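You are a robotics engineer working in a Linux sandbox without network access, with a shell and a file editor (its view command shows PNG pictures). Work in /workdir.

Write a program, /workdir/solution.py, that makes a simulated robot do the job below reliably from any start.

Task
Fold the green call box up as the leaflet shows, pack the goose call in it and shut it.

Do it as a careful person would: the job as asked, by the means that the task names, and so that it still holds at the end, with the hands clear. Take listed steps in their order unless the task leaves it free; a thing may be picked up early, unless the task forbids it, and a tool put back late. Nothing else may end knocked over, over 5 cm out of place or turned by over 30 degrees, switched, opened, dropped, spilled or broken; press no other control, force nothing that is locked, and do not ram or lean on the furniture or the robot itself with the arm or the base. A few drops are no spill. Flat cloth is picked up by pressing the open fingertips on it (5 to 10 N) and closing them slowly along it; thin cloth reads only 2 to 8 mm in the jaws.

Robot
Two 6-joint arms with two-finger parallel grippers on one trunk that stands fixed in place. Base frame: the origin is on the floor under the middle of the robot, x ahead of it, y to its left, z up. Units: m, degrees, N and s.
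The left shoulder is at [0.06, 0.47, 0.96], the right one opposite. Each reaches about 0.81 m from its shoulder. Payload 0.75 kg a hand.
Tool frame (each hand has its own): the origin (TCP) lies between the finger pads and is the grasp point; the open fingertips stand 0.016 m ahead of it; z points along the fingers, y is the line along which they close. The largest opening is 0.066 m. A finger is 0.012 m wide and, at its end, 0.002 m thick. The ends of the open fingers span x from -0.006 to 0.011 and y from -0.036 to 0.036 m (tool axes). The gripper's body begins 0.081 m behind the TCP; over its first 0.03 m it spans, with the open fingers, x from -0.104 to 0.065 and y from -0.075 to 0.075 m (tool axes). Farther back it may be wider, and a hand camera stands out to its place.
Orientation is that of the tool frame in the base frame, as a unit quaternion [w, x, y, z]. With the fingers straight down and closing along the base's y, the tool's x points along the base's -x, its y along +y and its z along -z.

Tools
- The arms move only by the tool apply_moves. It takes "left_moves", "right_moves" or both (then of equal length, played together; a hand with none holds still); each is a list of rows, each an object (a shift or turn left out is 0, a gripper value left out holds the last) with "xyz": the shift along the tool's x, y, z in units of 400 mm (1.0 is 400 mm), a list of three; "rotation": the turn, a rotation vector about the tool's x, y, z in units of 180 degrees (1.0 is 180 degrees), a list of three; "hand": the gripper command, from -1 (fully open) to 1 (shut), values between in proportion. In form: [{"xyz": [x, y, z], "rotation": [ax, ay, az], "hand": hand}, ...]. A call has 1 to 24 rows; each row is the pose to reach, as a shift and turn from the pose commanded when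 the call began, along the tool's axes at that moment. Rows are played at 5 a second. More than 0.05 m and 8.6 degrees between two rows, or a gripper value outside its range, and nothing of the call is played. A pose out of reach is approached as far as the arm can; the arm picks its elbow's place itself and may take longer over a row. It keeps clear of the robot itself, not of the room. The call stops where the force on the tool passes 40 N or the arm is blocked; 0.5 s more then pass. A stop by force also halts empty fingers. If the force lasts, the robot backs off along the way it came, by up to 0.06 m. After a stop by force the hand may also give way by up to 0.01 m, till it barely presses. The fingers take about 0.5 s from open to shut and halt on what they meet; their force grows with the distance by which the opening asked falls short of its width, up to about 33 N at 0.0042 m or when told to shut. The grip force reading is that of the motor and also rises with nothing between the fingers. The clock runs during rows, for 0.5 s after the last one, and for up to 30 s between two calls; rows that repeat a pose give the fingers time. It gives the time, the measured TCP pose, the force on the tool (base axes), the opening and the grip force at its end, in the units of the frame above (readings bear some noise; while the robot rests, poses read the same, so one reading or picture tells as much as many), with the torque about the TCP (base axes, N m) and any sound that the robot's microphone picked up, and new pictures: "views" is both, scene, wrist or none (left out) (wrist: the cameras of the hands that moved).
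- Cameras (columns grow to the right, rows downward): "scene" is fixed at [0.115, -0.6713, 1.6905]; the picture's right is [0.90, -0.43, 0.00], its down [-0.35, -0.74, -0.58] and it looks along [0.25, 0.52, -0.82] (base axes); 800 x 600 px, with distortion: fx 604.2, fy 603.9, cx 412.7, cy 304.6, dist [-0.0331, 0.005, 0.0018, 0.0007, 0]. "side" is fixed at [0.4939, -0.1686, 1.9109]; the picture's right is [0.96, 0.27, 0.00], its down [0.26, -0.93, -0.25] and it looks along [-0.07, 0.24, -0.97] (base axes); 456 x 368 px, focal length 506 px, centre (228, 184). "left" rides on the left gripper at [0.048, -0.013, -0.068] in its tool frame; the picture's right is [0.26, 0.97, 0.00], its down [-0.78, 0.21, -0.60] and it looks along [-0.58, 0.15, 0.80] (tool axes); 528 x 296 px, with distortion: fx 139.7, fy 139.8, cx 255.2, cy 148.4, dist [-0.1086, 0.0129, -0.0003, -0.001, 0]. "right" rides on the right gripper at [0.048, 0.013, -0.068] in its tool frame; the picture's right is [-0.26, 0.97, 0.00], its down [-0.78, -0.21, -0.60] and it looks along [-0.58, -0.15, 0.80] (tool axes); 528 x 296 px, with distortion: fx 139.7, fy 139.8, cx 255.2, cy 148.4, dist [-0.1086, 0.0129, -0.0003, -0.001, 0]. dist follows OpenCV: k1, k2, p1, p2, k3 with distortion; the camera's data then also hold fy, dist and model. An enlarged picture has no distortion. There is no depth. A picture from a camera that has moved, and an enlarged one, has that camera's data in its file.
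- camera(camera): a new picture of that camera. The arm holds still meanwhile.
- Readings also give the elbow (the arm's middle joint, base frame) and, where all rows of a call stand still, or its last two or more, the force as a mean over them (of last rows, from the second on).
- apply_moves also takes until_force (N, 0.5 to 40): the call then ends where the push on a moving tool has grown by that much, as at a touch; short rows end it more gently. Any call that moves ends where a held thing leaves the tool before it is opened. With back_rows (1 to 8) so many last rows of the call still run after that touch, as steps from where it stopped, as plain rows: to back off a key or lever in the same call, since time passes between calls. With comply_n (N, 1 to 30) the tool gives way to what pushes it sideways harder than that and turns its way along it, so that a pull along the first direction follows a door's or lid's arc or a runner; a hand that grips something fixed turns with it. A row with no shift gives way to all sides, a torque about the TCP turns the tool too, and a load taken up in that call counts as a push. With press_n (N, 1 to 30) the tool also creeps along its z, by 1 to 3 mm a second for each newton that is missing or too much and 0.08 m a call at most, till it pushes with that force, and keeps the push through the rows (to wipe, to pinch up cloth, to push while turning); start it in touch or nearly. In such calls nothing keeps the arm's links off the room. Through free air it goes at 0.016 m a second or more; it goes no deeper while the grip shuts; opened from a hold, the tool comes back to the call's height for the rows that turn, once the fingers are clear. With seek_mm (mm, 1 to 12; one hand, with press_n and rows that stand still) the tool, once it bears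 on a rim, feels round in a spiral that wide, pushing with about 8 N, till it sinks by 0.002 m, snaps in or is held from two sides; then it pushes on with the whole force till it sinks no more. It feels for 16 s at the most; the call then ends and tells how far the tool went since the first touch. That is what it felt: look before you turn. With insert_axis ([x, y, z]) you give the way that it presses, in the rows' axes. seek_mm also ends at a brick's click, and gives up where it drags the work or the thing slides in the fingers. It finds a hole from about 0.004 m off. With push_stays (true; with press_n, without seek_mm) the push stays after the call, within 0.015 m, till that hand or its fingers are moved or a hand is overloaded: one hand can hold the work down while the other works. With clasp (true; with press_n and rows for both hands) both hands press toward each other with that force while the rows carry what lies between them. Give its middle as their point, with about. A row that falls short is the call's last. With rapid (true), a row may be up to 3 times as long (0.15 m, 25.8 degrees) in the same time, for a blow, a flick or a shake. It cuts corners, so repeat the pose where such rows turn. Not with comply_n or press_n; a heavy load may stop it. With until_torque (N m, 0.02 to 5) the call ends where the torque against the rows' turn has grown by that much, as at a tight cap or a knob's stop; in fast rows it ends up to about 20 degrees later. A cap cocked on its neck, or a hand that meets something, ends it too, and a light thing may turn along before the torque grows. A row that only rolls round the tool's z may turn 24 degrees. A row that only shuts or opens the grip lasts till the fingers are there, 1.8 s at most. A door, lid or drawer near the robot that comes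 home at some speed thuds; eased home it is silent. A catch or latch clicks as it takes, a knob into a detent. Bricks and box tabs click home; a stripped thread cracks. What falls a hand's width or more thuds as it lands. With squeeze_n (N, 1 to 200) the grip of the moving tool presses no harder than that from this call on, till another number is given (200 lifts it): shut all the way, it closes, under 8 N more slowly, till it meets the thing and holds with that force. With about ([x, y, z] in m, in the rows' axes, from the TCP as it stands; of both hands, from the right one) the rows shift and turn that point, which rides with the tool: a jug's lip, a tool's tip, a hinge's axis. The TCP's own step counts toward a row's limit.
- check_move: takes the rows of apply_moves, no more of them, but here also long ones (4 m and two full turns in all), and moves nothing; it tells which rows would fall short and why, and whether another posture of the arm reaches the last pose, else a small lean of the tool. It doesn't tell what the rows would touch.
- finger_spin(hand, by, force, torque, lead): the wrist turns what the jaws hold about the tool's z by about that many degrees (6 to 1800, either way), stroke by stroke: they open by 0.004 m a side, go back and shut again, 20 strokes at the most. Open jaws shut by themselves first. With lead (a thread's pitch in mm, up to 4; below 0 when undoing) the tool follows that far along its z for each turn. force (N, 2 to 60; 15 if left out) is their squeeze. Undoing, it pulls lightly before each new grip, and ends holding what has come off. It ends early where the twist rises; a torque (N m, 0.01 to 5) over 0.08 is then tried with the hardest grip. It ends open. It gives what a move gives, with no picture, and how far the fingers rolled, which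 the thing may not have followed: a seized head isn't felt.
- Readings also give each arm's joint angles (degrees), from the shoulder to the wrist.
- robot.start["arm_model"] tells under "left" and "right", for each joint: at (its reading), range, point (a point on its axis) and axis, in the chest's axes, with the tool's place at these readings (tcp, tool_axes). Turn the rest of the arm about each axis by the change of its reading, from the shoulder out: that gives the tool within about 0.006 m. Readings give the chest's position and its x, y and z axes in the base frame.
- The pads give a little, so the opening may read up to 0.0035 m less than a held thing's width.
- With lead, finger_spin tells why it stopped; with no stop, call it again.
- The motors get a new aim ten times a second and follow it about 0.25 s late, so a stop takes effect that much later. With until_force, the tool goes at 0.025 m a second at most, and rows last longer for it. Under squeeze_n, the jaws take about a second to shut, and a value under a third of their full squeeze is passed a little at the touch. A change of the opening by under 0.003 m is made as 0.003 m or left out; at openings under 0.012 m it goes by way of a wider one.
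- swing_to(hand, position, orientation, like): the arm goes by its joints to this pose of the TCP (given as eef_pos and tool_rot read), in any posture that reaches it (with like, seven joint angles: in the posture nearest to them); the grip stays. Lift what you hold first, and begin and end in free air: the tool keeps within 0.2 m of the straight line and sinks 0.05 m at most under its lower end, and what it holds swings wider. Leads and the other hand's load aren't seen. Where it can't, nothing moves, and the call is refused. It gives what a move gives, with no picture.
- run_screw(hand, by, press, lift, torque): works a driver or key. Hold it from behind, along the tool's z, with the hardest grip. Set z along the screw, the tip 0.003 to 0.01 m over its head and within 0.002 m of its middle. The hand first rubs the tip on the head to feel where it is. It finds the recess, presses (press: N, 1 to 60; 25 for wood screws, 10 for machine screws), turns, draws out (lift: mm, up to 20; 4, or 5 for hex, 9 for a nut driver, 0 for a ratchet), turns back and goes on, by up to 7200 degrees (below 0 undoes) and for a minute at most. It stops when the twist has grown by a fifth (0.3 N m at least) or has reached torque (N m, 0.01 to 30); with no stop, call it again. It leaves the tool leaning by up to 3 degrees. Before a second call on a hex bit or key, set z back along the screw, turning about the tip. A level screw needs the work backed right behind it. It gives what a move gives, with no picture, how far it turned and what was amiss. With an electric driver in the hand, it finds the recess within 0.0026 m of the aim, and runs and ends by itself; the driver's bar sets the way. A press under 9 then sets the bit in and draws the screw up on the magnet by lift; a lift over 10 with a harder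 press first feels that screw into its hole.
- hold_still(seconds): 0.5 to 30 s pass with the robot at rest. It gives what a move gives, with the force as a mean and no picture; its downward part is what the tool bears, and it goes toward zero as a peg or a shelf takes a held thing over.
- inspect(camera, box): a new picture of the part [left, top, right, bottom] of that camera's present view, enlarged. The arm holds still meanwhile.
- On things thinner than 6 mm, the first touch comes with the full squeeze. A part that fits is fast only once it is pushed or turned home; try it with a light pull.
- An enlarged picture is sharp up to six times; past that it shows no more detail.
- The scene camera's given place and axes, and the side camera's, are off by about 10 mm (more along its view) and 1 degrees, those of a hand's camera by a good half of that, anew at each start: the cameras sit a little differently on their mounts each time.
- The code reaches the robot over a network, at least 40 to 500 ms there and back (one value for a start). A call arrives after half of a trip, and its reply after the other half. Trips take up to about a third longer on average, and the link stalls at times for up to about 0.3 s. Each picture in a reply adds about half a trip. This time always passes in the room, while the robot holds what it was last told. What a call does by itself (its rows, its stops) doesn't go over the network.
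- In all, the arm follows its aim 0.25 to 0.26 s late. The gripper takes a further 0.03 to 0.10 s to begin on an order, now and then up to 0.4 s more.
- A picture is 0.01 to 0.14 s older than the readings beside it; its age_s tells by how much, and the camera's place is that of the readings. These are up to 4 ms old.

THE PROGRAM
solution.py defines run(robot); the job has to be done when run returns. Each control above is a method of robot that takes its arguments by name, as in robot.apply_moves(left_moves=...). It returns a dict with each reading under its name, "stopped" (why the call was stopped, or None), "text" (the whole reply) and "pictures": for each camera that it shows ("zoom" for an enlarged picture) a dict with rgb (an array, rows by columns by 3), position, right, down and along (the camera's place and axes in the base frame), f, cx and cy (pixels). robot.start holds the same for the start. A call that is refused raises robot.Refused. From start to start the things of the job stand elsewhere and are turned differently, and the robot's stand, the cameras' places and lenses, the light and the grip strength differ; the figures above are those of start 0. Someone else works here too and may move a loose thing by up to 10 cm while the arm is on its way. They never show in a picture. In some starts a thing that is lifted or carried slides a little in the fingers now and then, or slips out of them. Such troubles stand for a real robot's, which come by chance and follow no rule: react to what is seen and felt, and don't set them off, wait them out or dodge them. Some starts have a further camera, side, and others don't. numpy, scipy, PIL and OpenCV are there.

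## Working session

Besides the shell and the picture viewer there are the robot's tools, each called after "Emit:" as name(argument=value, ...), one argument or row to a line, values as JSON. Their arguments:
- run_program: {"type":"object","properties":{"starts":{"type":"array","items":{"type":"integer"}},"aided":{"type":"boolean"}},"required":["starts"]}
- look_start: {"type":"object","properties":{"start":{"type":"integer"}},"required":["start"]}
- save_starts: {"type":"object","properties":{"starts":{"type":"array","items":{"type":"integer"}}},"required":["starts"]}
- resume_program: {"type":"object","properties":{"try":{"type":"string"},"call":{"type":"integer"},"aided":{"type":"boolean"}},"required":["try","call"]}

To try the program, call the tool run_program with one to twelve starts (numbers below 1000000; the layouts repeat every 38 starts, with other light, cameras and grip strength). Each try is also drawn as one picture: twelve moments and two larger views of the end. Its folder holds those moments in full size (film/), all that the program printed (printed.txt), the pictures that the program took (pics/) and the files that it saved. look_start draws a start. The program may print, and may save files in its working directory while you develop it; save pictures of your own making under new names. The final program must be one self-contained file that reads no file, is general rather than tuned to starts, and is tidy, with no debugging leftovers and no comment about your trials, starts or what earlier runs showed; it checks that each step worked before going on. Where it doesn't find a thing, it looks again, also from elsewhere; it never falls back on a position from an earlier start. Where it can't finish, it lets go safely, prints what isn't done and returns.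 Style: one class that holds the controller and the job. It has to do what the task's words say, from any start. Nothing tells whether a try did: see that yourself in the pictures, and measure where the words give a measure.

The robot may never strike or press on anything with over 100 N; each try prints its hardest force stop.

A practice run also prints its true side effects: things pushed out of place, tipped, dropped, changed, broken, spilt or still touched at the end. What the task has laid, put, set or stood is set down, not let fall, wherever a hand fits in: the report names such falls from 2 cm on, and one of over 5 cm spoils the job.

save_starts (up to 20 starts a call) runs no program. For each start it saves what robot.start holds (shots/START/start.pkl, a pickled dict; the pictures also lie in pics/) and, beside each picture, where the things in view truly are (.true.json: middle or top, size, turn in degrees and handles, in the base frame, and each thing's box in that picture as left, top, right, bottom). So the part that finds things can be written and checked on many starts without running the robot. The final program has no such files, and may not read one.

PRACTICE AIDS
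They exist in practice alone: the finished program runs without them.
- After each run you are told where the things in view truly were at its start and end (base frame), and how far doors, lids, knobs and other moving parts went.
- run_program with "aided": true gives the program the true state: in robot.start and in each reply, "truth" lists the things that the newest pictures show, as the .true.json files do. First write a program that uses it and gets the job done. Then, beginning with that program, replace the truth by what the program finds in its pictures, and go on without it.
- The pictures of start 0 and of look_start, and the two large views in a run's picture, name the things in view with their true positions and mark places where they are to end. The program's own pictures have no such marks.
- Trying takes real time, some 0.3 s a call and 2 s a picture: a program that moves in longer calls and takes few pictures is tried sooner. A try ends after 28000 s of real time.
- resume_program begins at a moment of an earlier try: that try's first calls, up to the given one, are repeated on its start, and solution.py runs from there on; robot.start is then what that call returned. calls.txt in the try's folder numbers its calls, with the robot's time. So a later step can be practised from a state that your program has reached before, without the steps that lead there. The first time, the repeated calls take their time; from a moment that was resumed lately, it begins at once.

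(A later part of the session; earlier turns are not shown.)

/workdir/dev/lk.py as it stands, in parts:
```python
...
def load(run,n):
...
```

```bash
cd /workdir && cat src/d_look.py src/e_fold.py src/f_sides.py src/h_job.py
```

```text
    # ---------------------------------------------------------------- the cameras

    def view(self, camera):
        """A new picture, placed where the calibration says that the camera is."""
        view = view_of(self.call('camera', camera=camera)['pictures'][camera])
        p, R = mounted(camera, self.mount[camera], self.joints(camera) + self.offset[camera] if camera in HANDS else None)
        return view._replace(p=p, R=R)

    def gaze(self, hand, target, roll=0, out=35, back=0, distance=220):
        """The pose in which a hand, and so its camera, points at a place on the table."""
        mirror = np.diag([1.0, SIDE[hand], 1.0])
        R = mirror @ aim(roll, out, back) @ mirror
        return Pose(np.r_[target[:2], TABLE] - distance * R[:, 2], R, OPEN, np.zeros(3))

    def find_blank(self):
        """Search the whole table for the flat blank."""
        for out, back, distance in ((30, -10, 330), (45, -20, 350), (20, 0, 330)):
            self.travel(**{h: self.gaze(h, (370, 50 + 110 * SIDE[h]), 0, out, back, distance) for h in HANDS})
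            views = [self.view(camera) for camera in self.mount]
            for first in views:
                box = search([first], {**FLAT, 'x': 350, 'y': 60, 'z': TABLE}, 260, 180)
                fits = [fit([view], search([view], box, 70, 8), AFLOAT) for view in views]
                seen = [state for state, agreed, _ in fits if agreed > 0.8]
                if len(seen) >= 2:
                    return {**box, **{name: np.median([state[name] for state in seen]) for name in 'xy'}}
        raise Trouble('the flat blank is not to be seen')

    def calibrate(self):
        """Learn the joints' offsets and the cameras' places from many views of the flat blank."""
        def shoot(camera):
            view = self.view(camera)
            seen, agreed, _ = fit([view], search([view], box, 60, 8), AFLOAT)
            if agreed > 0.8:
                shots.append((camera, self.joints(camera) if camera in HANDS else None, view, edges(view, seen, 2)))

        for hand in HANDS:
            self.take_over(hand)
        box, shots = self.find_blank(), []
        middle = placement(box)[0] + rz(box['yaw']) @ [60, 0, 0]
        for hand in HANDS:
            target = np.clip(middle[0], 340, 400), SIDE[hand] * np.clip(SIDE[hand] * middle[1], -40, 150)
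            self.travel(**{OTHER[hand]: aside(OTHER[hand])})
            for gaze in GAZES:
                self.travel(**{hand: self.gaze(hand, target, *gaze)})
                shoot(hand)
        self.travel(right=aside('right'))
        for camera in self.mount.keys() - HANDS:
            shoot(camera)
        views = {h: [view for camera, _, view, _ in shots if camera == h] for h in HANDS}
        if min(map(len, views.values())) < 4:
            return
        self.mount.update({h: on_fingers(views[h], self.mount[h]) for h in HANDS})
        box, offset, mount, spread = adjust(box, shots, self.offset, self.mount)
        self.calibrated = spread < 2
        if self.calibrated:
            self.box, self.offset, self.mount = box, offset, mount
            self.goal = {h: self.pose(h) for h in HANDS}

    def survey(self, out, back, distance):
        """Pictures from all cameras, with both hands held off to the sides and aimed at the box."""
        points = folded(self.box)[0]
        middle = (points.min(axis=0) + points.max(axis=0)) / 2
        target = np.clip(middle[:2], (330, -60), (430, 160))
        self.travel(**{h: self.gaze(h, target + (0, 25 * SIDE[h]), 0, out, back, distance) for h in HANDS})
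        return [self.view(camera) for camera in self.mount]

    def look(self, **unsure):
        """Find the box again, and the angles of its creases: those named may be so far from what is expected."""
        loose = {'x': 12, 'y': 12, 'yaw': 5, **dict.fromkeys(list(PANELS)[1:], 4), **unsure}
        fits = []
        for stand in ((45, -5, 300), (55, -20, 320), (38, 8, 340)):
            views = self.survey(*stand)
            for span, turn in ((30, 12), (130, 40)):
                box = settle(views, search(views, self.box, span, turn), {n: a for n, a in loose.items() if a > 4})
                fits.append(fit(views, box, {name: min(a, 20) for name, a in loose.items()}))
                box, self.agreed, self.sure = max(fits, key=lambda found: found[1])
                if self.agreed > (0.7 if len(fits) < 6 else 0.55):
                    self.box = box
                    return
        raise Trouble('the box is not to be seen in a shape that is known')

    # ---------------------------------------------------------------- turning the flat blank

    def pin(self, hand, origin, yaw, place, height, push=(0, 0, 0)):
        """The shut fingertips over a place of the blank, when that lies at this origin and yaw."""
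        p = origin + rz(yaw) @ [*place, height]
        R = ry(np.clip((340 - p[0]) / 10, -15, 10)) @ rx(-18 * SIDE[hand]) @ DOWN
        return Pose(p - R @ [2.5, 0, 16], R, 0.0, np.asarray(push, float))

    def drag(self, origin, yaw):
        """Slide the blank toward an origin and yaw under one fingertip of each hand, as far as one stroke goes."""
        def extent(angle):
            return (OUTLINE @ rz(angle)[0, :2]).max()

        limit = max(560, self.origin[0] + extent(self.yaw) - 20)
        path = [(self.origin, self.yaw)]
        for t in np.linspace(0, 1, 21)[1:]:
            o, a = self.origin + t * (origin - self.origin), self.yaw + t * (yaw - self.yaw)
            path.append((np.r_[max(min(o[0], limit - extent(a)), min(path[-1][0][0] + 15, 270)), o[1:]], a))

        def strokes(hand, place):
            for i, (o, a) in enumerate(path):
                pose = self.pin(hand, o, a, place, 3)
                wrist = pose.p - WRIST * pose.R[:, 2] - SHOULDER[hand]
                if pose.p[0] < DECK or not 250 < np.linalg.norm(wrist) < 575:
                    return i
            return len(path)

        def merit(pair):
            count = min(reach[h][place] for h, place in zip(HANDS, pair))
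            apart = [rz(a)[:2, :2] @ np.subtract(*pair) for _, a in path[:count]]
            count = next((i for i, d in enumerate(apart) if d[1] < 60 or np.hypot(*d) < 220), count)
            return count, np.hypot(*np.subtract(*pair))

        reach = {h: {place: strokes(h, place) for place in PINS} for h in HANDS}
        pair = max(((a, b) for a in PINS for b in PINS), key=merit)
        path, places = path[:merit(pair)[0]], dict(zip(HANDS, pair))
        if len(path) < 2:
            raise Trouble('the blank lies where the hands cannot turn it')
        self.travel(**{h: self.pin(h, *path[0], places[h], 70) for h in HANDS})
        self.move(**{h: [self.pin(h, *path[0], places[h], 12)] for h in HANDS})
        routes = {}
        for h in HANDS:
            track = [self.pin(h, *stage, places[h], 3, (0, 0, -8)) for stage in path]
            routes[h] = [blend(self.goal[h], track[0], 0.7), track[0], track[0]]
            for a, b in zip(track, track[1:]):
                routes[h].append(b._replace(push=b.push + 3.5 * unit(b.p - a.p + 1e-9)))
            routes[h] += [track[-1], self.pin(h, *path[-1], places[h], 15), self.pin(h, *path[-1], places[h], 80)]
        self.move(step=25, **routes)
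        self.expect(*path[-1])

    def lay_blank(self):
        """Bring the blank to where both hands can work on it, with its lid to the left."""
        for _ in range(8):
            if abs(wrap(self.yaw - 95)) < 6 and np.linalg.norm(self.origin - FLAT_PLACE) < 25:
                return
            self.drag(FLAT_PLACE, 95)
            self.look()
        raise Trouble('the blank does not follow the fingers')

    # ---------------------------------------------------------------- the front and back walls

    def blade(self, end, point, gap, lean=45, push=(0, 0, 0)):
        """The lower fingertip of the hand that works at this end of the box, leaning away from it."""
        return self.tip('left' if end == BACK else 'right', point, aim(-90 * end, 0, lean * end), gap, 1, push)

    def hold_base(self, end, height=6, force=0, u=None):
        """Both fingertips of the hand that works at this end, spread over the base or over another place `u`."""
        return self.tip('left' if end == BACK else 'right', (u or 15 * end, -22 * end, height), aim(0, 0, 35 * end), 60,
                        push=(0, 0, -force))

    def pry_front(self, clear, low):
        """Raise the edge of the flat front wall by friction alone, until its crease takes a set.

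        The fingertip is too blunt to slide under, and it jams on the table. So it is set down `clear` of the edge,
        and the soft waist joint swings it against the edge while it is slowly eased off the table.
        """
        def raised(angle):
            up, normal = along(FRONT, angle)
            return self.blade(FRONT, on_wall(FRONT, WALL - 0.5, angle, 32) + 0.4 * normal - [0, 0, low], 36, 15,
                              min(20 * angle, 290 + 2.4 * angle) / WALL * normal - 20 * up)

        def swung(short, up, push=0, down=0):
            R = rz(-np.degrees(short / inward))
            return Pose(SHOULDER['right'] + R @ reach + [0, 0, up], R @ raised(0).R, 36,
                        push * unit(lever * inward) - [0, 0, down])

        reach = raised(0).p - SHOULDER['right']
        lever = np.cross([0, 0, 1], reach)
        inward = lever @ rz(self.yaw)[:, 0]
        self.travel(right=swung(15, 60), left=self.hold_base(BACK, 60))
        self.move(step=20, right=[swung(clear, 7 + low)], left=[self.hold_base(BACK, 15)])
        self.move(step=2, right=[swung(clear, 0, 0, 3)], left=[self.hold_base(BACK, force=14)])
        first, *rest = map(raised, (2.8, 3.8, 5.2, 6.6, *np.linspace(8.5, 38, 16)))
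        route = [blend(swung(clear, 0, 2, 3), swung(0, 0, 3, 3), t) for t in (0.3, 0.6)]
        self.move(step=12, right=route + [blend(swung(0, 0, 3, 3), first, t) for t in np.linspace(0, 1, 20)])
        self.move(step=12, firm=True, right=rest)
        self.move(step=12, right=[raised(19)._replace(push=np.zeros(3)), swung(22, 20)])
        self.move(right=[swung(30, 90)], left=[self.hold_base(BACK, 12), self.hold_base(BACK, 90)])

    def lift_lid(self):
        """Press the sprung front wall flat, which tips the far end up, and give the lid's crease a set from below."""
        def stick(u, w):
            return self.blade(BACK, (u, 0, w), 0, 40)

        on_front, on_back = (partial(self.hold_base, FRONT, u=u) for u in (-92, 78))
        self.travel(right=on_front(60), left=stick(300, 60))
        self.move(step=10, right=[on_front(6, 6)], left=[stick(295, 12)])
        self.move(step=15, left=[stick(240, 12)])
        self.move(step=20, right=[on_front(55), on_back(60)])
        self.move(step=8, right=[on_back(15), on_back(6, 12)])
        self.move(step=15, left=[stick(236, 40), stick(222, 84), stick(222, 84), stick(245, 45), stick(300, 30)])
        self.move(left=[stick(300, 90)], right=[on_back(12), self.hold_base(FRONT, 90)])

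    def height(self, panel):
        return folded(self.box)[0][OWNER == list(PANELS).index(panel), 2].max() - TABLE

    def loosen(self):
        """Give the front wall and the lid enough of a set for a finger to get under them."""
        for count, clear in enumerate((5, 7, 4, 9) * 4):
            self.lay_blank()
            if self.height('front') < 17:
                self.pry_front(clear, count / 3)
            elif self.height('flap') < 14:
                self.lift_lid()
            else:
                return
            self.look(front=25, back=6, lid=12, flap=6)
        raise Trouble('no fingertip gets under the blank')

    def bend(self, end, angle, radius, gap=0, lean=50, share=1.0):
        """A fingertip on the front or back wall, with a share of the force that first bends it so far."""
        return self.blade(end, on_wall(end, radius, angle, -22 * end), gap, lean,
                          along(end, angle)[1] * share * moment(angle) / radius)

    def fold_front(self):
        """Get under the front wall and overbend it. The finger stays on it, which holds the box down."""
        self.travel(right=self.blade(FRONT, (-135, 22, 70), 50, 50), left=self.hold_base(BACK, 70))
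        self.move(step=20, right=[self.blade(FRONT, (-125, 22, 14), 50, 50)], left=[self.hold_base(BACK, 15)])
        self.move(step=4, right=[self.blade(FRONT, (u, 22, 5), 50, 50) for u in (-118, -102)],
                  left=[self.hold_base(BACK, force=10)])
        self.move(step=10, right=[self.blade(FRONT, on_wall(FRONT, WALL, a, 22) + [9, 0, -7.5], 55 - a / 3, 55 - a / 3,
                                             along(FRONT, a)[1] * moment(a) / WALL) for a in (23, 31)])
        for angles in ((40, 50, 60), (70, 80, 90), (100, 110, 120), (128, 134, 140)):
            self.move(right=[self.bend(FRONT, a, 44, 25, min(40 + a / 10, 52)) for a in angles])
        if not self.bears('right'):
            raise Snag('the finger missed the front wall')
        self.move(right=[self.bend(FRONT, 140, 44, 0, 52)], left=[self.hold_base(BACK, 12), self.shifted('left', (60, 0, 90))])

    def fold_back(self):
        """Raise the lid out of the way, reach under it to the back wall and bend that in."""
        def finger(u, w, gap=OPEN):
            return self.blade(BACK, (u, 0, w), gap) if gap else self.blade(BACK, (u, -22, w), 0, 50)

        def lid(angle):
            up, inward = along(BACK, 1.66 * angle)
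            return self.blade(BACK, on_wall(BACK, WALL, angle) + 92 * up, OPEN, 45, inward * moment(angle) / 150)

        self.travel(left=finger(285, 70))
        self.move(step=15, left=[finger(285, 14)])
        self.move(step=6, left=[finger(278, 5), finger(252, 5)])
        self.move(step=15, left=[finger(238, 60), *map(lid, (25, 32, 40, 48, 56, 64))])
        self.move(step=25, left=[*map(lid, (52, 40, 30)), finger(235, 150), finger(240, 100, 0), finger(235, 25, 0)])
        self.move(step=15, left=[finger(110, 25, 0)])
        self.move(left=[self.bend(BACK, a, 53) for a in (*range(50, 125, 10), 128, 135)])

    def set_walls(self):
        """Let the front wall rise, overbend the back wall in its turn and let that rise too: both then stand square."""
        def front(angle, radius):
            return self.bend(FRONT, angle, radius, 0, 52, max(0, angle - 90) / 60)

        def back(angle, force):
            return self.bend(BACK, angle, 53)._replace(push=force * rz(self.yaw) @ [-0.25, 0, -1])

        self.wait(15)
        self.move(right=[front(*stage) for stage in ((132, 44), (122, 42), (110, 38), (98, 34), (86, 30))],
                  left=[blend(self.goal['left'], back(136, 10), t) for t in np.linspace(0.2, 1, 5)])
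        self.move(left=[back(141, 12), back(145, 14), back(149, 16)])
        self.wait(25)
        self.move(left=[back(a, max(0, a - 90) / 5.5) for a in range(145, 60, -10)])
        self.move(left=[self.shifted('left', (60, 0, 20))], right=[self.shifted('right', (-50, 0, 30))])
        self.box.update({'front': 88, 'back': 88, 'lid': -6, **dict.fromkeys(EARS, -16)})

    def fold_walls(self):
        self.look()
        self.loosen()
        self.fold_front()
        self.fold_back()
        self.set_walls()

    def walls_stand(self):
        self.look(front=80, back=80, lid=20, flap=10, **dict.fromkeys(EARS, 20))
        return self.box['front'] > 72 and self.box['back'] > 68

    # ---------------------------------------------------------------- the ears and the side walls

    def pinch(self, height, gap, v=30):
        """The right hand astride the front wall."""
        return self.tip('right', (-51.5, v, height), aim(90), gap)

    def turn_box(self):
        """Take the box by its front wall and slide it round, so that each hand faces one of its sides."""
        self.travel(right=self.pinch(100, 44))
        self.move(step=15, right=[self.pinch(28, 44), self.pinch(28, 0), self.pinch(28, 0)])
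        (first, start), route = (self.origin, self.yaw), []
        for t in np.linspace(0, 1, 17)[1:]:
            self.expect(first + t**2 * (WORK_PLACE - first), (1 - t) * start)
            route.append(self.pinch(28, 0))
        self.move(right=route)
        self.move(step=15, right=[self.pinch(28, 0), self.pinch(28, 30), self.pinch(100, 30)])

    def box_placed(self):
        self.look()
        return np.linalg.norm(self.origin - WORK_PLACE) < 20 and abs(wrap(self.yaw)) < 6

    def press_base(self, hand, v=15):
        """Hold the box down with the shut fingertips on its base."""
        def stick(height, force=0):
            return self.tip(hand, (-8, v, height), aim(180, 5, -9), push=(0, 0, -force))

        self.travel(**{hand: stick(110)})
        self.move(step=25, **{hand: [stick(14)]})
        self.move(step=4, **{hand: [stick(3, 12)]})

    def fold_ear(self, hand, end):
        def stick(angle, share=1.0, clear=0):
            up, inward = np.array([-end * sind(angle), cosd(angle), 0]), np.array([-end * cosd(angle), -sind(angle), 0])
            R = rz(end * 14 * max(0, angle - 60) / 95) @ aim(-90, 52)
            return self.tip(hand, [end * 53, 95, 15] + 32 * up - (3.5 + clear) * inward, R,
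                            push=inward * share * 0.28 * moment(max(angle, 0)) / 32)

        start = stick(-25, clear=26)
        self.move(**{hand: [start._replace(p=start.p + rz(self.yaw) @ [0, 45 * SIDE[hand], 10]), start]})
        for angles in ((0, 20, 40, 60), (80, 100, 120), (135, 147, 156)):
            self.move(step=8, **{hand: [stick(a) for a in angles]})
        self.wait(10)
        self.move(step=8, **{hand: [stick(a, max(0, a - 90) / 70) for a in (140, 120, 100, 80)]})
        self.move(**{hand: [self.shifted(hand, (0, 75, 12))]})

    def fold_ears(self, hand):
        self.travel(**{hand: self.tip(hand, (70, 190, 80), aim(-90, 52))})
        self.press_base(OTHER[hand])
        for end in (BACK, FRONT):
            self.fold_ear(hand, end)
        self.box.update({'front': 72, 'back': 69, hand + ' front ear': 103, hand + ' back ear': 96})
        self.move(**{hand: [self.shifted(hand, (0, 0, 90))], OTHER[hand]: [self.shifted(OTHER[hand], (0, 0, 110))]})

    def ears_in(self, hand):
        self.look(front=15, back=15, **{hand + ' front ear': 100, hand + ' back ear': 100})
        return min(self.box[hand + ' front ear'], self.box[hand + ' back ear']) > 75

    def laid_across(self, hand, u, v, w, force=0, lean=62):
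        """The shut fingers laid across the top of a side wall."""
        return self.tip(hand, (u, v, w), aim(0, lean), push=(0, 0, -force))

    def grip_front(self, hand, height, gap, force=0, tilt=0):
        """A hand astride the front wall, out of the other hand's way; `tilt` raises the box's far side."""
        edge = np.array([0, 98.3, 0])
        return self.tip(hand, edge + rx(-tilt) @ ([-51.5, 40, height] - edge), aim(90, 22 + tilt), gap, push=(0, 0, -force))

    def hold_front(self, hand, origin, yaw):
        """Take the box by its front wall, slide it to a place and hold it down there."""
        self.travel(**{hand: self.grip_front(hand, 100, 50), OTHER[hand]: aside(OTHER[hand])})
        self.move(step=15, **{hand: [self.grip_front(hand, 33, gap) for gap in (50, 0, 0)]})
        self.expect(origin, yaw)
        self.move(step=10, turn=3, **{hand: [self.grip_front(hand, 35, 0), self.grip_front(hand, 33, 0, 10)]})

    def let_go(self, hand):
        self.move(step=15, **{hand: [self.grip_front(hand, w, gap) for w, gap in ((33, 0), (33, 30), (100, 30))]})

    def raise_back(self):
        """Press the back wall upright by its right ear: where it sags, its left ear stands in the way of the side."""
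        on_ear = partial(self.laid_across, 'right')
        self.travel(right=on_ear(-10, 125, 110), left=aside('left'))
        self.move(right=[on_ear(24, 76, 72)])
        self.move(step=4, right=[on_ear(21, 76, 60, 3), on_ear(7, 76, 48, 6)])
        self.move(right=[on_ear(10, 76, 70), on_ear(-10, 125, 110)])

    def roll_side(self, hand):
        """Raise the outer wall and roll the inner wall over the ears: one finger backs the one, one leads the other."""
        other = OTHER[hand]

        def finger(point, lean, gap=0, push=(0, 0, 0), which=-1):
            return self.tip(hand, np.add(point, (3, 0, 0)), rx(-lean) @ aim(back=np.clip(lean, 0, 30) / 3 - 25), gap, which, push)

        def lead(*stages):
            self.move(step=12, **{hand: [finger(on_inner_wall(outer, inner, radius), lean, gap, 2 * across(inner)[1])
                                         for outer, inner, radius, lean, gap in stages]})

        def backing(outer, clear=3):
            up, inward = across(outer)
            return finger([0, 98.3, 1.5] + 42 * up - clear * inward, 56, OPEN, which=1)

        if self.box[hand + ' outer'] < 25:
            self.travel(**{hand: finger((0, 265, 70), 47)})
            self.move(step=15, turn=3, **{other: [self.grip_front(other, 33, 0, 2, 13)], hand: [finger((0, 255, 18), 47)]})
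            self.move(step=15, **{hand: [finger((0, 205, 18), 47)]})
            self.move(turn=3, **{other: [self.grip_front(other, 33, 0), self.grip_front(other, 33, 0, 10)]})
            lead((22, 30, 38, 50, 0), (35, 48, 38, 50, 0), (52, 75, 38, 50, 30), (65, 98, 38, 52, 62))
            lead((78, 118, 39, 54, 63), (90, 135, 40, 54, 63), (90, 165, 42, 35, 57))
        else:
            self.travel(**{hand: finger((0, 200, 50), 56, OPEN, which=1)})
            self.move(step=12, **{hand: [backing(70, 25), backing(70), backing(86)]})
            lead((90, 165, 42, 35, 57))
        lead((90, 185, 42, 22, 52), (90, 200, 42, 11, 47))
        lead((90, 225, 42, 0, 37), (90, 245, 42, -7, 26))
        self.box.update({'front': 89, 'back': 87, hand + ' top': 94, hand + ' inner': 86,
                         **{hand + name: 90 for name in (' outer', ' front ear', ' back ear')}})

    def seat_tab(self, hand):
        """Pinch the rolled side shut, then slide down it with a light grip till the tab clicks into its slot.

        The tab drags over the base on its way, so the hand leans out while it closes: that lifts the inner wall.
        """
        def astride(height, gap=0, lean=0, force=0):
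            return self.tip(hand, (4, 92, height), rx(-lean) @ aim(back=-25), gap, push=(0, 0, -force))

        for _ in range(3):
            gaps = np.linspace(self.gap(hand), 8, 6)[1:]
            closing = [astride(28 + k / 2, gap, 2.5 * k - 5) for k, gap in enumerate(gaps)]
            self.move(squeeze_n=FULL_GRIP, **{hand: closing + [astride(30, 0, 4), astride(30, 0, 2)]})
            if self.gap(hand) < 11:
                self.move(squeeze_n=10, **{hand: [astride(29)] * 3})
                self.move(step=2, firm=True, **{hand: [astride(27, 0, -1, 9), astride(16, 0, -3, 9)]})
                if 'click' in self.sounds:
                    break
            gap = self.gap(hand) + 5
            self.move(**{hand: [self.shifted(hand, (0, 0, 0), gap)] * 2 + [astride(27, gap, -7)]})
        gap = 30 if 'click' in self.sounds else OPEN
        self.move(step=15, squeeze_n=FULL_GRIP, **{hand: [astride(22, gap)] * 2 + [astride(120, gap)]})

    def press_side(self, hand):
        """Press on top of the rolled side, so that its tab is fully home."""
        self.move(**{hand: [self.laid_across(hand, -5, 82, 110), self.laid_across(hand, -5, 82, 74)]})
        for force in (8, 14):
            self.move(step=3, **{hand: [self.laid_across(hand, -5, 82, 65, force)] * 2})
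            if 'click' in self.sounds:
                break
        self.move(step=20, **{hand: [self.laid_across(hand, -5, 82, 80), self.laid_across(hand, -5, 110, 110)]})

    def lock_side(self, hand):
        if self.box[hand + ' outer'] < 78:
            self.sounds.clear()
            if hand == 'left':
                self.raise_back()
            self.hold_front(OTHER[hand], (400, 0), -11 * SIDE[hand])
            self.roll_side(hand)
            self.seat_tab(hand)
            self.let_go(OTHER[hand])
            if 'click' not in self.sounds:
                return
        self.press_side(hand)

    def side_locked(self, hand):
        clicked = 'click' in self.sounds
        self.look(front=15, back=15, **{hand + name: 70 for name in (' outer', ' top', ' inner')[:1 if clicked else 3]})
        return clicked and self.box[hand + ' outer'] > 78

    # ---------------------------------------------------------------- the job

    def steps(self):
        """What is to be done, in the leaflet's order: each step's name, its work and the check of that work."""
        return [('find the blank', self.calibrate, lambda: self.calibrated),
                ('lay the call aside', self.park_call, None),
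                ('fold the front and back walls', self.fold_walls, self.walls_stand),
                ('turn the box', self.turn_box, self.box_placed),
                *(('fold the %s ears' % h, partial(self.fold_ears, h), partial(self.ears_in, h)) for h in HANDS),
                *(('lock the %s side' % h, partial(self.lock_side, h), partial(self.side_locked, h)) for h in HANDS),
                ('fold the wings and the flap', self.fold_lid, self.lid_ready),
                ('pack the call', self.pack_call, None),
                ('shut the lid', self.shut_lid, self.lid_shut)]

    def withdraw(self):
        """Ease the fingers, draw each hand back the way it points and take it aside."""
        for hand in HANDS:
            with suppress(Trouble, self.robot.Refused):
                self.take_over(hand)
                p, R, _, push = self.goal[hand]
                gap = min(OPEN, self.gap(hand) + 16)
                route = [Pose(p - back * R[:, 2] + [0, 0, up], R, gap, push) for back, up in ((0, 0), (0, 0), (70, 5), (80, 50))]
                self.move(step=15, squeeze_n=FULL_GRIP, **{hand: route})
        for hand in HANDS:
            with suppress(Trouble, self.robot.Refused):
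                self.travel(**{hand: aside(hand)})
                self.take_over(hand)

    def attempt(self, work, check):
        """Do a step once. A step with no check of its own has seen to that when it ends without a snag."""
        try:
            work()
        except Snag:
            self.withdraw()
            return bool(check) and check()
        return not check or check()

    def run(self):
        todo = self.steps()
        try:
            while todo:
                if not any(self.attempt(*todo[0][1:]) for _ in range(3)):
                    raise Trouble('three attempts did not do it')
                todo.pop(0)
            print('The box is folded, packed and shut.')
        except (Trouble, self.robot.Refused) as trouble:
            print('Not done: %s (%s).' % (', '.join(step[0] for step in todo), trouble))
            self.withdraw()


def run(robot):
    BoxPacker(robot).run()
```

```bash
cd /workdir && cat dev/hook.py dev/s9.py dev/w.py dev/mk.py; python3 dev/w.py 074_start42 fold_lid | head -90
```

```text
# ------------------------------------------------------------------ development harness
import pickle, time, base64, zlib
_out=open('out.txt','w')
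def say(*a): print(*a,file=_out,flush=True)
def fmt(v,k=0): return '['+' '.join('%.*f'%(k,x) for x in v)+']'
SHORT={'front wall':'F','back wall':'B','lid':'Lid','tuck flap':'T'}
for _a in('left','right'):
    for _n,_k in(('front ear','fe'),('back ear','be'),('outer wall','o'),('wall top','t'),('inner wall','i'),('lid wing','w')): SHORT[_a+' '+_n]=_a[0].upper()+_k
def truth_of(r): return {t['name']:t for t in r.get('truth',[])}
class Dev(BoxPacker):
    SKIP=('robot','reply','log','marks','shown','pics','rows')
    def __init__(s,robot):
        super().__init__(robot); s.n=0; s.rows={}; s.pics=[]; s.T={}; s.fing={}; s.log=[]; s.marks={}; s.shown={}; s.cams={k:{a:(b if a!='rgb' else b.shape) for a,b in v.items()} for k,v in robot.start.get('pictures',{}).items()}
        global STATE,MARK; STATE=MARK=None
        if STATES and (DRY or robot.start['time']>5): _,MARK,STATE=min(STATES,key=lambda e:0 if DRY else np.abs(np.array(e[0])-s.key()).sum())
        if STATE: s.__dict__.update(pickle.loads(zlib.decompress(base64.b64decode(STATE)))); s.goal={h:Pose(*g) for h,g in s.goal.items()}
    def key(s): return [*s.reply['left_eef_pos'],*s.reply['right_eef_pos'],s.reply['time']/1000]
    def mark(s,name):
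        d={k:v for k,v in s.__dict__.items() if k not in s.SKIP}; d['goal']={h:tuple(g) for h,g in s.goal.items()}
        s.marks[name]=(s.n,pickle.dumps(d),s.key()); pickle.dump(s.marks,open('marks.pkl','wb')); say('==',name,'call',s.n,'t=%.0f'%s.reply['time'])
    def local(s,h):
        P=s.pose(h); return rz(s.yaw).T@(P.p+P.R@[2.5,s.fing.get(h,0)*s.goal[h].gap/2,16]-s.origin)*[1,SIDE[h],1]
    def call(s,name,**k):
        r=super().call(name,**k); s.n+=1
        s.log.append((s.n,name,{a:b for a,b in k.items() if not a.endswith('moves')},{a:b for a,b in r.items() if a!='pictures'},dict(s.command),{h:tuple(g) for h,g in s.goal.items()},dict(offset=dict(s.offset),box=dict(s.box),moves={a:b for a,b in k.items() if a.endswith('moves')},where=[f.name for f in __import__('traceback').extract_stack()][-8:])))
        s.T.update(truth_of(r))
        if name=='camera' and not DRY: s.pics.append(dict(n=s.n,camera=k['camera'],picture=r['pictures'][k['camera']],q={h:s.joints(h) for h in HANDS},offset=dict(s.offset),mount=dict(s.mount),box=dict(s.box),truth=dict(s.T),after=list(s.marks)[-1:] ))
        if name in('apply_moves','hold_still','swing_to'):
            o='#%d'%s.n
            for h in HANDS:
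                if h+'_moves' in k:
                    P=s.pose(h); g=s.goal[h]; e=rz(s.yaw).T@(P.p-g.p)*[1,SIDE[h],1]
                    o+=' %s%s e%s'%(h[0].upper(),fmt(s.local(h)),fmt(e))
                    if g.gap<12: o+=' g%.1f'%s.gap(h)
                    if np.linalg.norm(r[h+'_wrist_force'])>FMIN: o+=' F'+fmt(rz(s.yaw).T@r[h+'_wrist_force']*[1,SIDE[h],1])
            T=truth_of(r); now={SHORT[n[15:]]:round(t['now']) for n,t in sorted(T.items()) if 'now' in t}
            b=T.get('green call box')
            if b: now['box']=(*[round(1000*x) for x in b['centre']],round(b['yaw']+90))+((b['tilt'],) if b['tilt'] else ())
            b=T.get('goose call')
            if b: now['call']=(*[round(1000*x) for x in b['centre']],round(b['yaw']))+((b['tilt'],) if b['tilt'] else ())
            o+=' |'+''.join(' %s=%s'%(a,str(v).replace(' ','')) for a,v in now.items() if s.shown.get(a,0)!=v); s.shown.update(now)
            extra=[l[:110] for l in r['text'].split('\n') if l and not l.startswith(('time','left','right','chest','stops so far'))]
            say(o,*[l[:170] for l in extra])
        return r
    def tip(s,hand,point,R,gap=0.,finger=0,*a,**k):
        s.fing[hand]=finger*SIDE[hand]; return super().tip(hand,point,R,gap,finger,*a,**k)
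    def true_box(s):
        b=s.T['green call box']; s.expect(1000*np.array(b['centre']),b['yaw']+90); s.box.update({n[15:].replace('wall top','top').replace(' wall','').replace('lid wing','wing').replace('tuck ',''):t['now'] for n,t in s.T.items() if 'now' in t})
    def off(s):
        b=s.T.get('green call box')
        if b and not DRY: say('  seen-true',fmt([s.box['x']-1000*b['centre'][0],s.box['y']-1000*b['centre'][1],wrap(s.yaw-b['yaw']-90)],1))
    def snap(s,cam='scene',size=520,at=(0,0,50)):
        if DRY: return
        c=s.cams[cam]; d=(s.origin+at)/1000-c['position']; z=d@c['along']
        u=c['cx']+c['f']*(d@c['right'])/z; v=c['cy']+c['f']*(d@c['down'])/z; w=c['f']*size/z/2000
        H,W=c['rgb'][:2]; hh=w*H/W; u=np.clip(u,w,W-w); v=np.clip(v,hh,H-hh)
        return s.call('inspect',camera=cam,box=[int(u-w),int(v-hh),int(u+w),int(v+hh)])
    def done(s): pickle.dump(s.log,open('log.pkl','wb')); pickle.dump(s.pics,open('pics.pkl','wb'))
DRY=False; FMIN=20
NAMES='cal parked walls faced earsL earsR sideL sideR wings packed shut'.split()
class Dev2(Dev):
    def look(c,**k):
        try: BoxPacker.look(c,**k)
        except Trouble: say('  look 0.00 [] {}'); raise
        if DRY:
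            if 'flap' in k and 'front' in k and c.box['back']<20: c.box.update(**({'lid':8} if c.box['front']>5 else {'front':25}))
            return
        if not c.T: say('  look %.2f [] {}'%c.agreed); say('  SEEN',{n:round(a) for n,a in c.box.items() if k.get(n) or n in('x','y','yaw')}); return
        seen=dict(c.box); c.true_box(); true=dict(c.box); c.box=seen
        d={n:seen[n]-true[n] for n in seen}
        say('  look %.2f'%c.agreed,fmt([d['x'],d['y'],wrap(d['yaw'])],1),{n:(round(seen[n]),round(true[n]),round(c.sure[n])) for n in list(PANELS)[1:] if abs(d[n])>5})
        if np.hypot(d['x'],d['y'])>9: say('LOOKOFF%.0f'%np.hypot(d['x'],d['y']))
    def bears(c,h):
        say('  bears %.1f'%((c.pose(h).p-c.goal[h].p)@unit(c.goal[h].push))); return DRY or super().bears(h)
    def loosen(c): super().loosen(); c.mark('loose')
    def withdraw(c): say('WITHDRAW'); super().withdraw()
    def steps(c):
        S=super().steps(); c.names={id(s[1]):n for s,n in zip(S,NAMES)}
        return S[([None]+NAMES).index({'loose':'parked'}.get(MARK,MARK)):NAMES.index(UNTIL or 'shut')+1]
    def attempt(c,work,check):
        n=c.names[id(work)]; ok=super().attempt(work,check) or DRY
        if n=='cal': say('offset',*[fmt(c.offset[h],2) for h in HANDS]); c.off()
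        if ok: c.mark(n)
        else:
            say('FAILED-'+n); c.mark('failed'+n); c.fails=getattr(c,'fails',0)+1
            if c.fails>=FAILS: raise SystemError('enough')
        return ok
def run(robot):
    global FMIN; FMIN=16
    c=Dev2(robot)
    try: c.run()
    except SystemError: pass
    finally: c.done()
def _tab(c,h):
    if DRY or not c.T: return
    o,t,i=(c.T.get('green call box %s %s'%(h,n),{'now':0})['now'] for n in('outer wall','wall top','inner wall')); say('  tab t%.0f i%.0f'%(t,i))
def _press(c,h): _tab(c,h); BoxPacker.press_side(c,h)
Dev2.press_side=_press
# w.py RUN function [count]: the log lines of the calls made inside a function
exec(open('/workdir/dev/lib.py').read())
run=sorted(glob.glob('runs/'+sys.argv[1]+'*'))[0]; L=pickle.load(open(run+'/log.pkl','rb')); lines={int(l.split()[0][1:]):l.strip() for l in open(run+'/out.txt') if l[0]=='#'}
out=[lines[l[0]][:200] for l in L if set(sys.argv[2].split(','))&set(l[6]['where']) and l[0] in lines]
print('\n'.join(out[:int(sys.argv[3])] if len(sys.argv)>3 else out))
import os,sys,pickle,base64,zlib,glob
# mk.py exp.py [run:mark ...]: solution.py = src + harness + experiment
src=''.join(open(f).read() for f in sorted(glob.glob('src/*.py')) if 'z_' not in f)+open('dev/hook.py').read()
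states=[]
for a in sys.argv[2:]:
    run,mark=a.split(':'); run=sorted(glob.glob('runs/'+run+'*'))[0]; n,d=pickle.load(open(run+'/marks.pkl','rb'))[mark][:2]
    m=pickle.load(open(run+'/marks.pkl','rb'))[mark]
    if len(m)>2: key=m[2]
    else:
        r=[l[3] for l in pickle.load(open(run+'/log.pkl','rb')) if l[0]<=n and 'left_eef_pos' in l[3]][-1]; key=[*r['left_eef_pos'],*r['right_eef_pos'],r['time']/1000]
    states.append((list(map(float,key)),mark,base64.b64encode(zlib.compress(d)).decode())); print('resume',run[5:],'call',n)
src+='STATES=%r\nUNTIL=%r\nFAILS=%d\n'%(states,os.environ.get('U'),int(os.environ.get('F',99)))
open('solution.py','w').write(src+open('dev/'+sys.argv[1]).read())
#250 L[-53 39 101] e[-2 -1 1] R[-136 363 202] e[-1 -1 -2] |
#251 L[-53 40 32] e[-2 -0 -1] g2.1 | B=90 Li=87 box=(402,-3,741,10)
#252 L[-52 40 32] e[-0 0 -1] g2.1 F[3 -3 21] | box=(364,15,741,-1)
#253 R[74 165 142] e[1 -0 -1] | box=(364,15,742,-1)
#254 R[60 72 120] e[-0 0 -2] g2.1 | B=89 Lid=-7 box=(365,15,742,-1)
#255 R[60 73 120] e[-0 0 -2] g2.1 | Lid=-6 box=(365,15,741,-1)
#256 L[-56 40 104] e[1 -0 1] | Lid=-7 box=(365,15,742,-1)
#257 L[-24 362 204] e[1 2 -0] | box=(364,15,742,-1)
#258 L[79 171 112] e[-0 -1 -2] |
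#259 L[78 121 112] e[-1 -2 -2] |
#260 L[27 107 119] e[-3 -1 -2] F[14 -1 -9] | Lw=20 Lid=-8 Rw=2 box=(351,6,742,7)
#261 L[36 83 122] e[10 10 1] | Lw=19 Rw=4 box=(348,4,742,9,1)
#262 L[51 60 119] e[6 7 -0] | Lw=9 Rw=3 box=(349,5,742,8,1)
#263 |
#264 L[24 170 121] e[0 0 -1] | Lw=8 Rw=1 box=(355,11,742,3)
#265 L[2 209 244] e[-1 -1 3] | box=(356,11,742,3)
#266 L[46 24 251] e[-1 -1 2] | box=(357,12,742,2)
#267 L[69 23 191] e[-0 -2 2] g2.1 | T=0 box=(361,14,742,0,1)
#268 L[66 22 182] e[-1 -3 4] g2.1 F[7 -15 -0] R[75 73 116] e[3 1 -2] g2.1 | Lid=-7 T=55 box=(362,14,750,-1,9)
#269 L[64 22 150] e[-3 -3 -0] g2.1 R[82 73 114] e[4 1 -3] g2.1 | B=88 F=91 Lt=92 Lid=-14 T=113 box=(361,14,748,-1,8)
#270 L[40 20 178] e[-2 -5 1] g2.1 R[63 74 118] e[3 2 -4] g2.1 | B=89 Lid=-1 T=65 box=(361,13,747,-1,7)
#271 L[38 20 173] e[-4 -5 -4] g3.0 | T=72 box=(361,14,747,-1,7)
#272 R[64 166 145] e[1 1 -0] | T=73 box=(361,14,748,-1,7)
#273 R[80 172 113] e[1 0 -1] |
#274 R[80 123 112] e[1 1 -2] | T=74
#275 R[22 101 120] e[-8 -7 -1] | B=90 Lid=-14 Rw=76 T=78 box=(358,15,742,-2)
#276 R[28 75 118] e[2 1 -3] | Rw=120
#277 R[44 55 115] e[-1 1 -4] | Rw=162 T=80 box=(356,17,743,-2,1)
#278 | box=(356,17,743,-2,2)
#279 R[24 170 121] e[1 0 -1] | Lid=-15 Rw=95 T=81 box=(355,17,743,-2,1)
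#280 L[-6 25 207] e[-0 -0 -0] | Lid=-3 T=55 box=(357,18,741,-2)
#281 L[-24 358 204] e[1 -2 -0] |
#287 L[-52 38 101] e[-0 -2 1] R[-5 369 204] e[1 -0 -1] | Lid=-1 T=60 box=(360,10,742,-2)
#288 L[-54 40 34] e[-2 0 1] g2.1 | B=89 F=89 Lid=1 Ri=86 T=68 box=(353,14,752,-3,2)
#289 L[-57 48 21] e[-5 8 -12] g2.1 | F=90 Li=88 Rt=93 box=(358,19,741,-2)
#290 R[76 166 141] e[2 1 -2] |
#291 R[59 72 121] e[-1 0 -1] g3.0 | Lid=-7 Rw=172 box=(362,22,742,0)
#292 R[60 73 121] e[-0 1 -1] g3.0 F[-3 3 17] | Lid=-8 box=(362,22,741,0)
#293 L[-55 41 104] e[2 1 1] | T=58 box=(362,22,742,0)
#294 L[-25 361 201] e[-1 1 -3] |
#295 L[79 172 113] e[-0 -0 -1] |
#296 L[78 124 113] e[-1 1 -1] | box=(362,23,742,0)
#297 L[25 105 118] e[-5 -2 -3] | Lw=16 box=(347,12,742,10,1)
#298 L[33 78 121] e[6 5 -1] | Lw=11 box=(343,9,742,13,1)
#299 L[46 55 117] e[-0 1 -1] | Lw=9
#300 | box=(343,9,742,12,1)
#301 L[26 170 122] e[3 -0 -0] | B=90 box=(340,8,742,14,1)
#302 L[8 211 240] e[5 2 -1] | Lid=-9 box=(342,9,742,13,1)
#303 L[0 21 226] e[-0 -4 2] | Lid=-10 box=(344,11,742,12,1)
#304 L[47 25 180] e[1 -0 -1] g2.1 | Lw=8 Lid=-7 T=54 box=(362,25,744,-1,2)
#305 L[67 26 176] e[-1 1 -2] g2.1 R[72 71 117] e[0 -1 -2] g2.7 F[-9 4 13] | Lid=-15 T=60 box=(361,26,745,-1,4)
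#306 L[68 26 149] e[1 1 -2] g2.1 R[80 71 115] e[3 -1 -1] g2.7 | Lid=-17 T=115 box=(361,25,748,0,7)
#307 L[43 23 176] e[1 -2 -1] g2.1 R[61 73 120] e[1 1 -2] g2.7 | Lid=-4 T=66 box=(362,26,746,-1,4)
#308 L[42 25 173] e[0 -0 -3] g2.1 | Lid=-5 T=68 box=(362,26,744,-2,3)
#309 R[62 165 145] e[-1 -0 0] | Rw=104 T=70
#310 R[78 175 115] e[-1 3 1] |
#311 R[79 122 114] e[-0 -1 0] | T=71
#312 R[19 97 120] e[-10 -11 -1] | box=(362,27,744,-2,3)
#313 R[28 74 120] e[2 1 -2] | box=(362,27,745,-2,3)
#314 R[47 54 116] e[1 0 -2] | Lid=-9 Rw=157 T=73 box=(361,28,743,-2,1)
#315 | T=74 box=(361,28,743,-2,2)
#316 R[22 171 119] e[-1 1 -3] | Lid=-10 Rw=104 T=75 box=(361,28,743,-2,1)
#317 L[-4 26 204] e[2 1 -3] | Lid=-4 T=64 box=(361,29,741,-2)
#318 L[-24 362 204] e[0 2 0] |
```

```bash
cd /workdir && python3 dev/w.py 074_start49 fold_lid | tail -32; cat dev/dry.py; cat dev/ed.py
```

```text
#274 L[-52 40 101] e[-0 -0 1] R[-14 367 206] e[3 -1 2] | Lid=0 T=61 box=(357,10,741,0)
#275 L[-47 37 36] e[4 -2 3] g2.5 | B=89 F=88 Li=87 Lt=92 Ri=87 Rt=92 T=137 box=(354,8,741,-5)
#276 L[-55 37 36] e[-4 -3 3] g2.0 F[-6 4 22] | F=90 Lid=-4 T=74 box=(357,9,742,-3)
#277 R[73 167 142] e[-0 2 -1] | T=73
#278 R[59 72 122] e[-1 -0 -0] g5.0 | B=88 Lid=-8 Rw=172 box=(361,11,741,-1)
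#279 R[59 72 122] e[-0 -0 -0] g5.0 F[-4 5 17] |
#280 L[-54 40 103] e[2 0 0] | B=89 Lid=-6 box=(361,11,743,-1,2)
#281 L[-23 363 203] e[2 3 -1] | box=(361,11,744,-1,3)
#282 L[80 174 113] e[1 2 -1] | Lid=-5
#283 L[80 123 113] e[1 0 -1] |
#284 L[24 102 119] e[-6 -6 -2] | Lw=67
#285 L[30 78 120] e[4 4 -2] | Lw=100
#286 L[51 61 117] e[5 7 -2] | Lw=149 Lid=-3 box=(362,12,745,-2,4)
#287 | Lw=150 box=(362,11,746,-2,5)
#288 L[21 171 121] e[-2 1 -1] | Lw=88
#289 L[2 212 244] e[-2 3 2] |
#290 L[-8 22 216] e[-0 -3 2] | box=(362,12,746,-2,5)
#291 L[44 24 180] e[1 -1 3] g2.0 | T=64
#292 L[71 23 181] e[4 -2 4] g2.0 R[77 73 118] e[5 1 -1] g4.7 | Lid=-11 T=63 box=(363,12,749,-2,9)
#293 L[66 23 151] e[-1 -2 -0] g2.0 R[81 74 116] e[3 2 -0] g4.7 | B=88 F=91 Li=88 Lid=-17 Ri=88 T=116 box=(360,11,747,-2,6)
#294 L[42 22 179] e[-0 -2 3] g2.0 R[61 74 121] e[1 2 -1] g4.7 | B=89 Lid=-2 T=67 box=(361,11,746,-2,6)
#295 L[38 23 175] e[-4 -2 -2] g3.0 | T=73 box=(361,11,746,-2,5)
#296 R[63 167 144] e[-0 2 -1] | Rw=104 T=75 box=(361,11,747,-2,6)
#297 R[80 172 112] e[1 0 -2] | T=76
#298 R[79 124 114] e[0 1 0] | box=(360,12,747,-2,6)
#299 R[17 97 121] e[-12 -11 -0] |
#300 R[27 74 121] e[1 0 -0] | Rw=122
#301 R[46 53 118] e[0 -0 -1] | Lid=-10 Rw=163 T=80 box=(358,13,744,-3,2)
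#302 | T=81 box=(358,14,744,-3,3)
#303 R[23 170 120] e[0 -0 -2] | Rw=104 box=(358,14,743,-3,2)
#304 L[-6 24 205] e[0 -1 -2] | Lid=-3 Rw=103 T=63 box=(321,32,756,19,9)
#305 L[-24 359 200] e[1 -1 -4] | Lid=-4 T=60 box=(375,136,741,-5)
# dry run of solution.py on a kinematic stand-in: reach, joint limits, clearances to table, deck and the other hand
import sys,pickle,numpy as np,os
from scipy.spatial import cKDTree
start=pickle.load(open('shots/%s/start.pkl'%(sys.argv[1] if len(sys.argv)>1 else 8),'rb'))
import json; start['truth']=[t for c in start['pictures'] for t in json.load(open('shots/%s/pics/000_%s.true.json'%(sys.argv[1] if len(sys.argv)>1 else 8,c)))['things']]
src=open('solution.py').read(); os.makedirs('/tmp/dry',exist_ok=True); os.chdir('/tmp/dry'); G={}; exec(src,G); G['DRY']=True; G['say']=lambda *a:print(*a) if a[0]=='==' else None
globals().update({k:G[k] for k in 'forward inverse linkage turn_by Rotation LIMITS HANDS Dev'.split()})
def boxpts(x,y,z,d=8):
    g=np.stack(np.meshgrid(*[np.linspace(a,b,max(2,int(abs(b-a)/d)+1)) for a,b in(x,y,z)]),-1).reshape(-1,3); return g
def hand_pts(h,gap):
    P=[boxpts((-20,20),(-75,75),(-70,-95)),boxpts((20,35),(-40,40),(-90,-95)),boxpts((-30,25),(-28,28),(-95,-165)),boxpts((-104,-60),(-22,22),(-92,-130)),boxpts((-60,-30),(-15,15),(-110,-130)),
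       boxpts((45,65),np.array([-23,-3])*(1 if h=='left' else -1),(-68,-88)),boxpts((-35,35),(-35,35),(-165,-235),12)]
    F=[]
    for t in np.arange(8,88,6):
        w=min(6+.34*t,27); a=.09*t; b=min(2+.37*t,24)
        for s in(1,-1): F+=[[2.5+x,s*(gap/2+y),16-t] for x in(-w,0,w) for y in(a,b)]
    return np.vstack(P),np.array(F)
class Fake:
    class Refused(Exception): pass
    def __init__(s):
        s.start=start; s.t=0; s.n=0; s.q={h:np.delete(np.array(start[h+'_joint angles']),2) for h in HANDS}; s.gap={h:66. for h in HANDS}; s.dev=None
    def state(s):
        r=dict(heard='click',stopped=None,text='',time=s.t,pictures={},truth=start['truth'])
        for h in HANDS:
            p,R=forward(h,s.q[h]); x=Rotation.from_matrix(R).as_quat()
            r.update({h+'_eef_pos':p/1000,h+'_tool_rot':[x[3],*x[:3]],h+'_joint angles':np.insert(s.q[h],2,0),h+'_finger_gap':max(s.gap[h],3)/1000,h+'_wrist_force':np.zeros(3),h+'_gripper_force':0})
        return r
    def hold_still(s,seconds): s.t+=seconds; s.n+=1; return s.state()
    def camera(s,**k): s.n+=1; return s.state()
    inspect=swing_to=camera
    def apply_moves(s,**k):
        s.n+=1; rows={h:k[h+'_moves'] for h in HANDS if h+'_moves' in k}; base={h:forward(h,s.q[h]) for h in rows}; worst={}
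        def note(key,v,lim):
            if v<lim: worst[key]=min(worst.get(key,1e9),v)
        N=len(next(iter(rows.values())))
        for i in range(N):
            for h in rows:
                r=rows[h][i]; p,R=base[h]; q=inverse(h,p+R@np.array(r['xyz'])*400,R@turn_by(np.array(r['rotation'])*180),s.q[h])
                if q is None: note(h+' unreachable',0,1); continue
                note(h+' jump',-np.abs(q-s.q[h]).max(),-20); s.q[h]=q; s.gap[h]=33*(1-r['hand'])
                m=np.minimum(q-LIMITS[0],LIMITS[1]-q); note('%s limit j%d'%(h,m.argmin()),m.min(),6); note(h+' singular',abs(q[4]),14)
            W={}
            for h in HANDS:
                q=s.q[h]+s.dev.offset[h]; p,R,pts,_=linkage(h,q); B,F=hand_pts(h,s.gap[h]); B=p+B@R.T; F=p+F@R.T; W[h]=np.vstack([B,F])
                if h in rows:
                    note(h+' table',B[:,2].min()-740,5); X=W[h]; note(h+' deck',np.maximum(X[:,0]-180,X[:,2]-835).min(),15)
            if s.travelling:
                P=G['folded'](s.dev.box)[0]; M=np.array([P[G['OWNER']==k].mean(0) for k in range(len(G['RIMS']))])[G['OWNER']]; P=np.vstack([P+t*(M-P) for t in (0,.2,.4,.6,.8)])
                for h in rows: note(h+' box',cKDTree(P).query(W[h],distance_upper_bound=40)[0].min(),18)
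            note('hands',cKDTree(W['left']).query(W['right'],distance_upper_bound=40)[0].min(),22)
        s.t+=.2*N+.7
        if worst: print('  #%d'%s.dev.n,[fr.name+':%d'%fr.lineno for fr in __import__('traceback').extract_stack() if fr.filename=='<string>' and fr.name not in('call','play','move','travel','run','<lambda>')][-1:],{a:round(float(b)) for a,b in worst.items()})
        return s.state()
f=Fake(); init=Dev.__init__
def init2(s,robot):
    init(s,robot); f.dev=s
    if G.get('STATE'):
        for h in HANDS: f.q[h]=inverse(h,*s.command[h],np.array([45,30,100,0,120,0.])); f.gap[h]=s.goal[h].gap
        s.reply=f.state()
    else: s.T=G['truth_of'](start); tb(s); s.callat=[np.array(s.T['goose call']['centre'])*1000,s.T['goose call']['yaw']]
tb=Dev.true_box; Dev.__init__=init2; Dev.true_box=lambda s:None
Dev.miss=lambda s,h:np.zeros(3); Dev.view=lambda s,c:None; G['on_fingers']=lambda v,m:m
G['search']=lambda v,b,*a:dict(f.dev.box); G['fit']=lambda v,b,l,*a,**k:(b,1,dict.fromkeys(l,0)); G['edges']=lambda *a:None; G['adjust']=lambda b,sh,o,m:(b,o,m,0); G['settle']=lambda v,b,l:b
G['calls_in']=lambda v:[(0,*getattr(f.dev,'callat',(G['PARK'],90)))]
rc=Dev.release_call
def rel(s): s.callat=(G['PARK'],90); rc(s)
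Dev.release_call=rel
pc=Dev.put_call_in
def pci(s,*a): r=pc(s,*a); s.callat=(s.origin+[5,0,16],90); return r
Dev.put_call_in=pci
gp=Dev.gap; Dev.gap=lambda s,h:31 if sys._getframe(1).f_code.co_name in('take_call','carry') else gp(s,h)
tr=Dev.travel; f.travelling=False
def trav(s,**k):
    f.travelling=True; r=tr(s,**k); f.travelling=False; return r
Dev.travel=trav
G['run'](f); print('time %.0f calls %d'%(f.t,f.n))
def sub(f,a,b):
    f='/workdir/src/'+f; s=open(f).read(); assert s.count(a)==1,(f,a,s.count(a)); open(f,'w').write(s.replace(a,b))
def cut(f,a,b,new):
    f='/workdir/src/'+f; s=open(f).read(); i=s.index(a); j=s.index(b,i) if b else len(s); open(f,'w').write(s[:i]+new+s[j:])
```

```bash
cd /workdir && python3 - <<'E'
import pickle,numpy as np
L=pickle.load(open('runs/074_start49/log.pkl','rb'))
for l in L:
    if l[0] in (279,280,303,304,305):
        print(l[0],l[3]['time'],l[3]['left_finger_gap'],l[3]['left_wrist_force'],l[3].get('heard'),l[3]['stopped'])
        if l[0]==304:
            for m in l[6]['moves']['left_moves']: print(np.round(np.array(m['xyz'])*400,3),np.round(np.array(m['rotation'])*180,3),m['hand'])
E
ls runs/074_start49 runs/074_start49/film; tail -5 runs/074_start49/calls.txt
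```

```text
279 563.5 0.002 [-3.7, 2.6, 21.7] None None
280 565.7 0.03 [0.2, 0.6, -8.6] None None
303 623.3 0.0037 [2.0, -2.4, 10.4] None None
304 625.3 0.03 [4.5, -12.0, -5.6] None None
[-15.149  34.164 -14.676] [-3.54 -2.41 -1.75] 1.0
[-15.149  34.164 -14.676] [-3.54 -2.41 -1.75] 0.09090909090909094
[-14.62   23.236 -32.566] [-2.466 -1.763 -1.405] 0.09090909090909094
[-19.104  21.254 -50.603] [-2.386 -1.765 -1.383] 0.09090909090909094
[-23.601  19.32  -68.638] [-2.305 -1.767 -1.357] 0.09090909090909094
305 629.0 0.066 [10.8, -4.7, -0.5] None None
runs/074_start49:
calls.txt
film
film.png
log.pkl
marks.pkl
out.txt
pics
pics.pkl
printed.txt
solution.py

runs/074_start49/film:
00_0s.png
01_33s.png
02_61s.png
03_85s.png
04_120s.png
05_170s.png
06_255s.png
07_355s.png
08_465s.png
09_518s.png
10_578s.png
11_633s.png
306 631.8 s apply_moves
307 631.9 s camera
308 632.1 s camera
309 632.3 s camera
310 632.5 s camera
```

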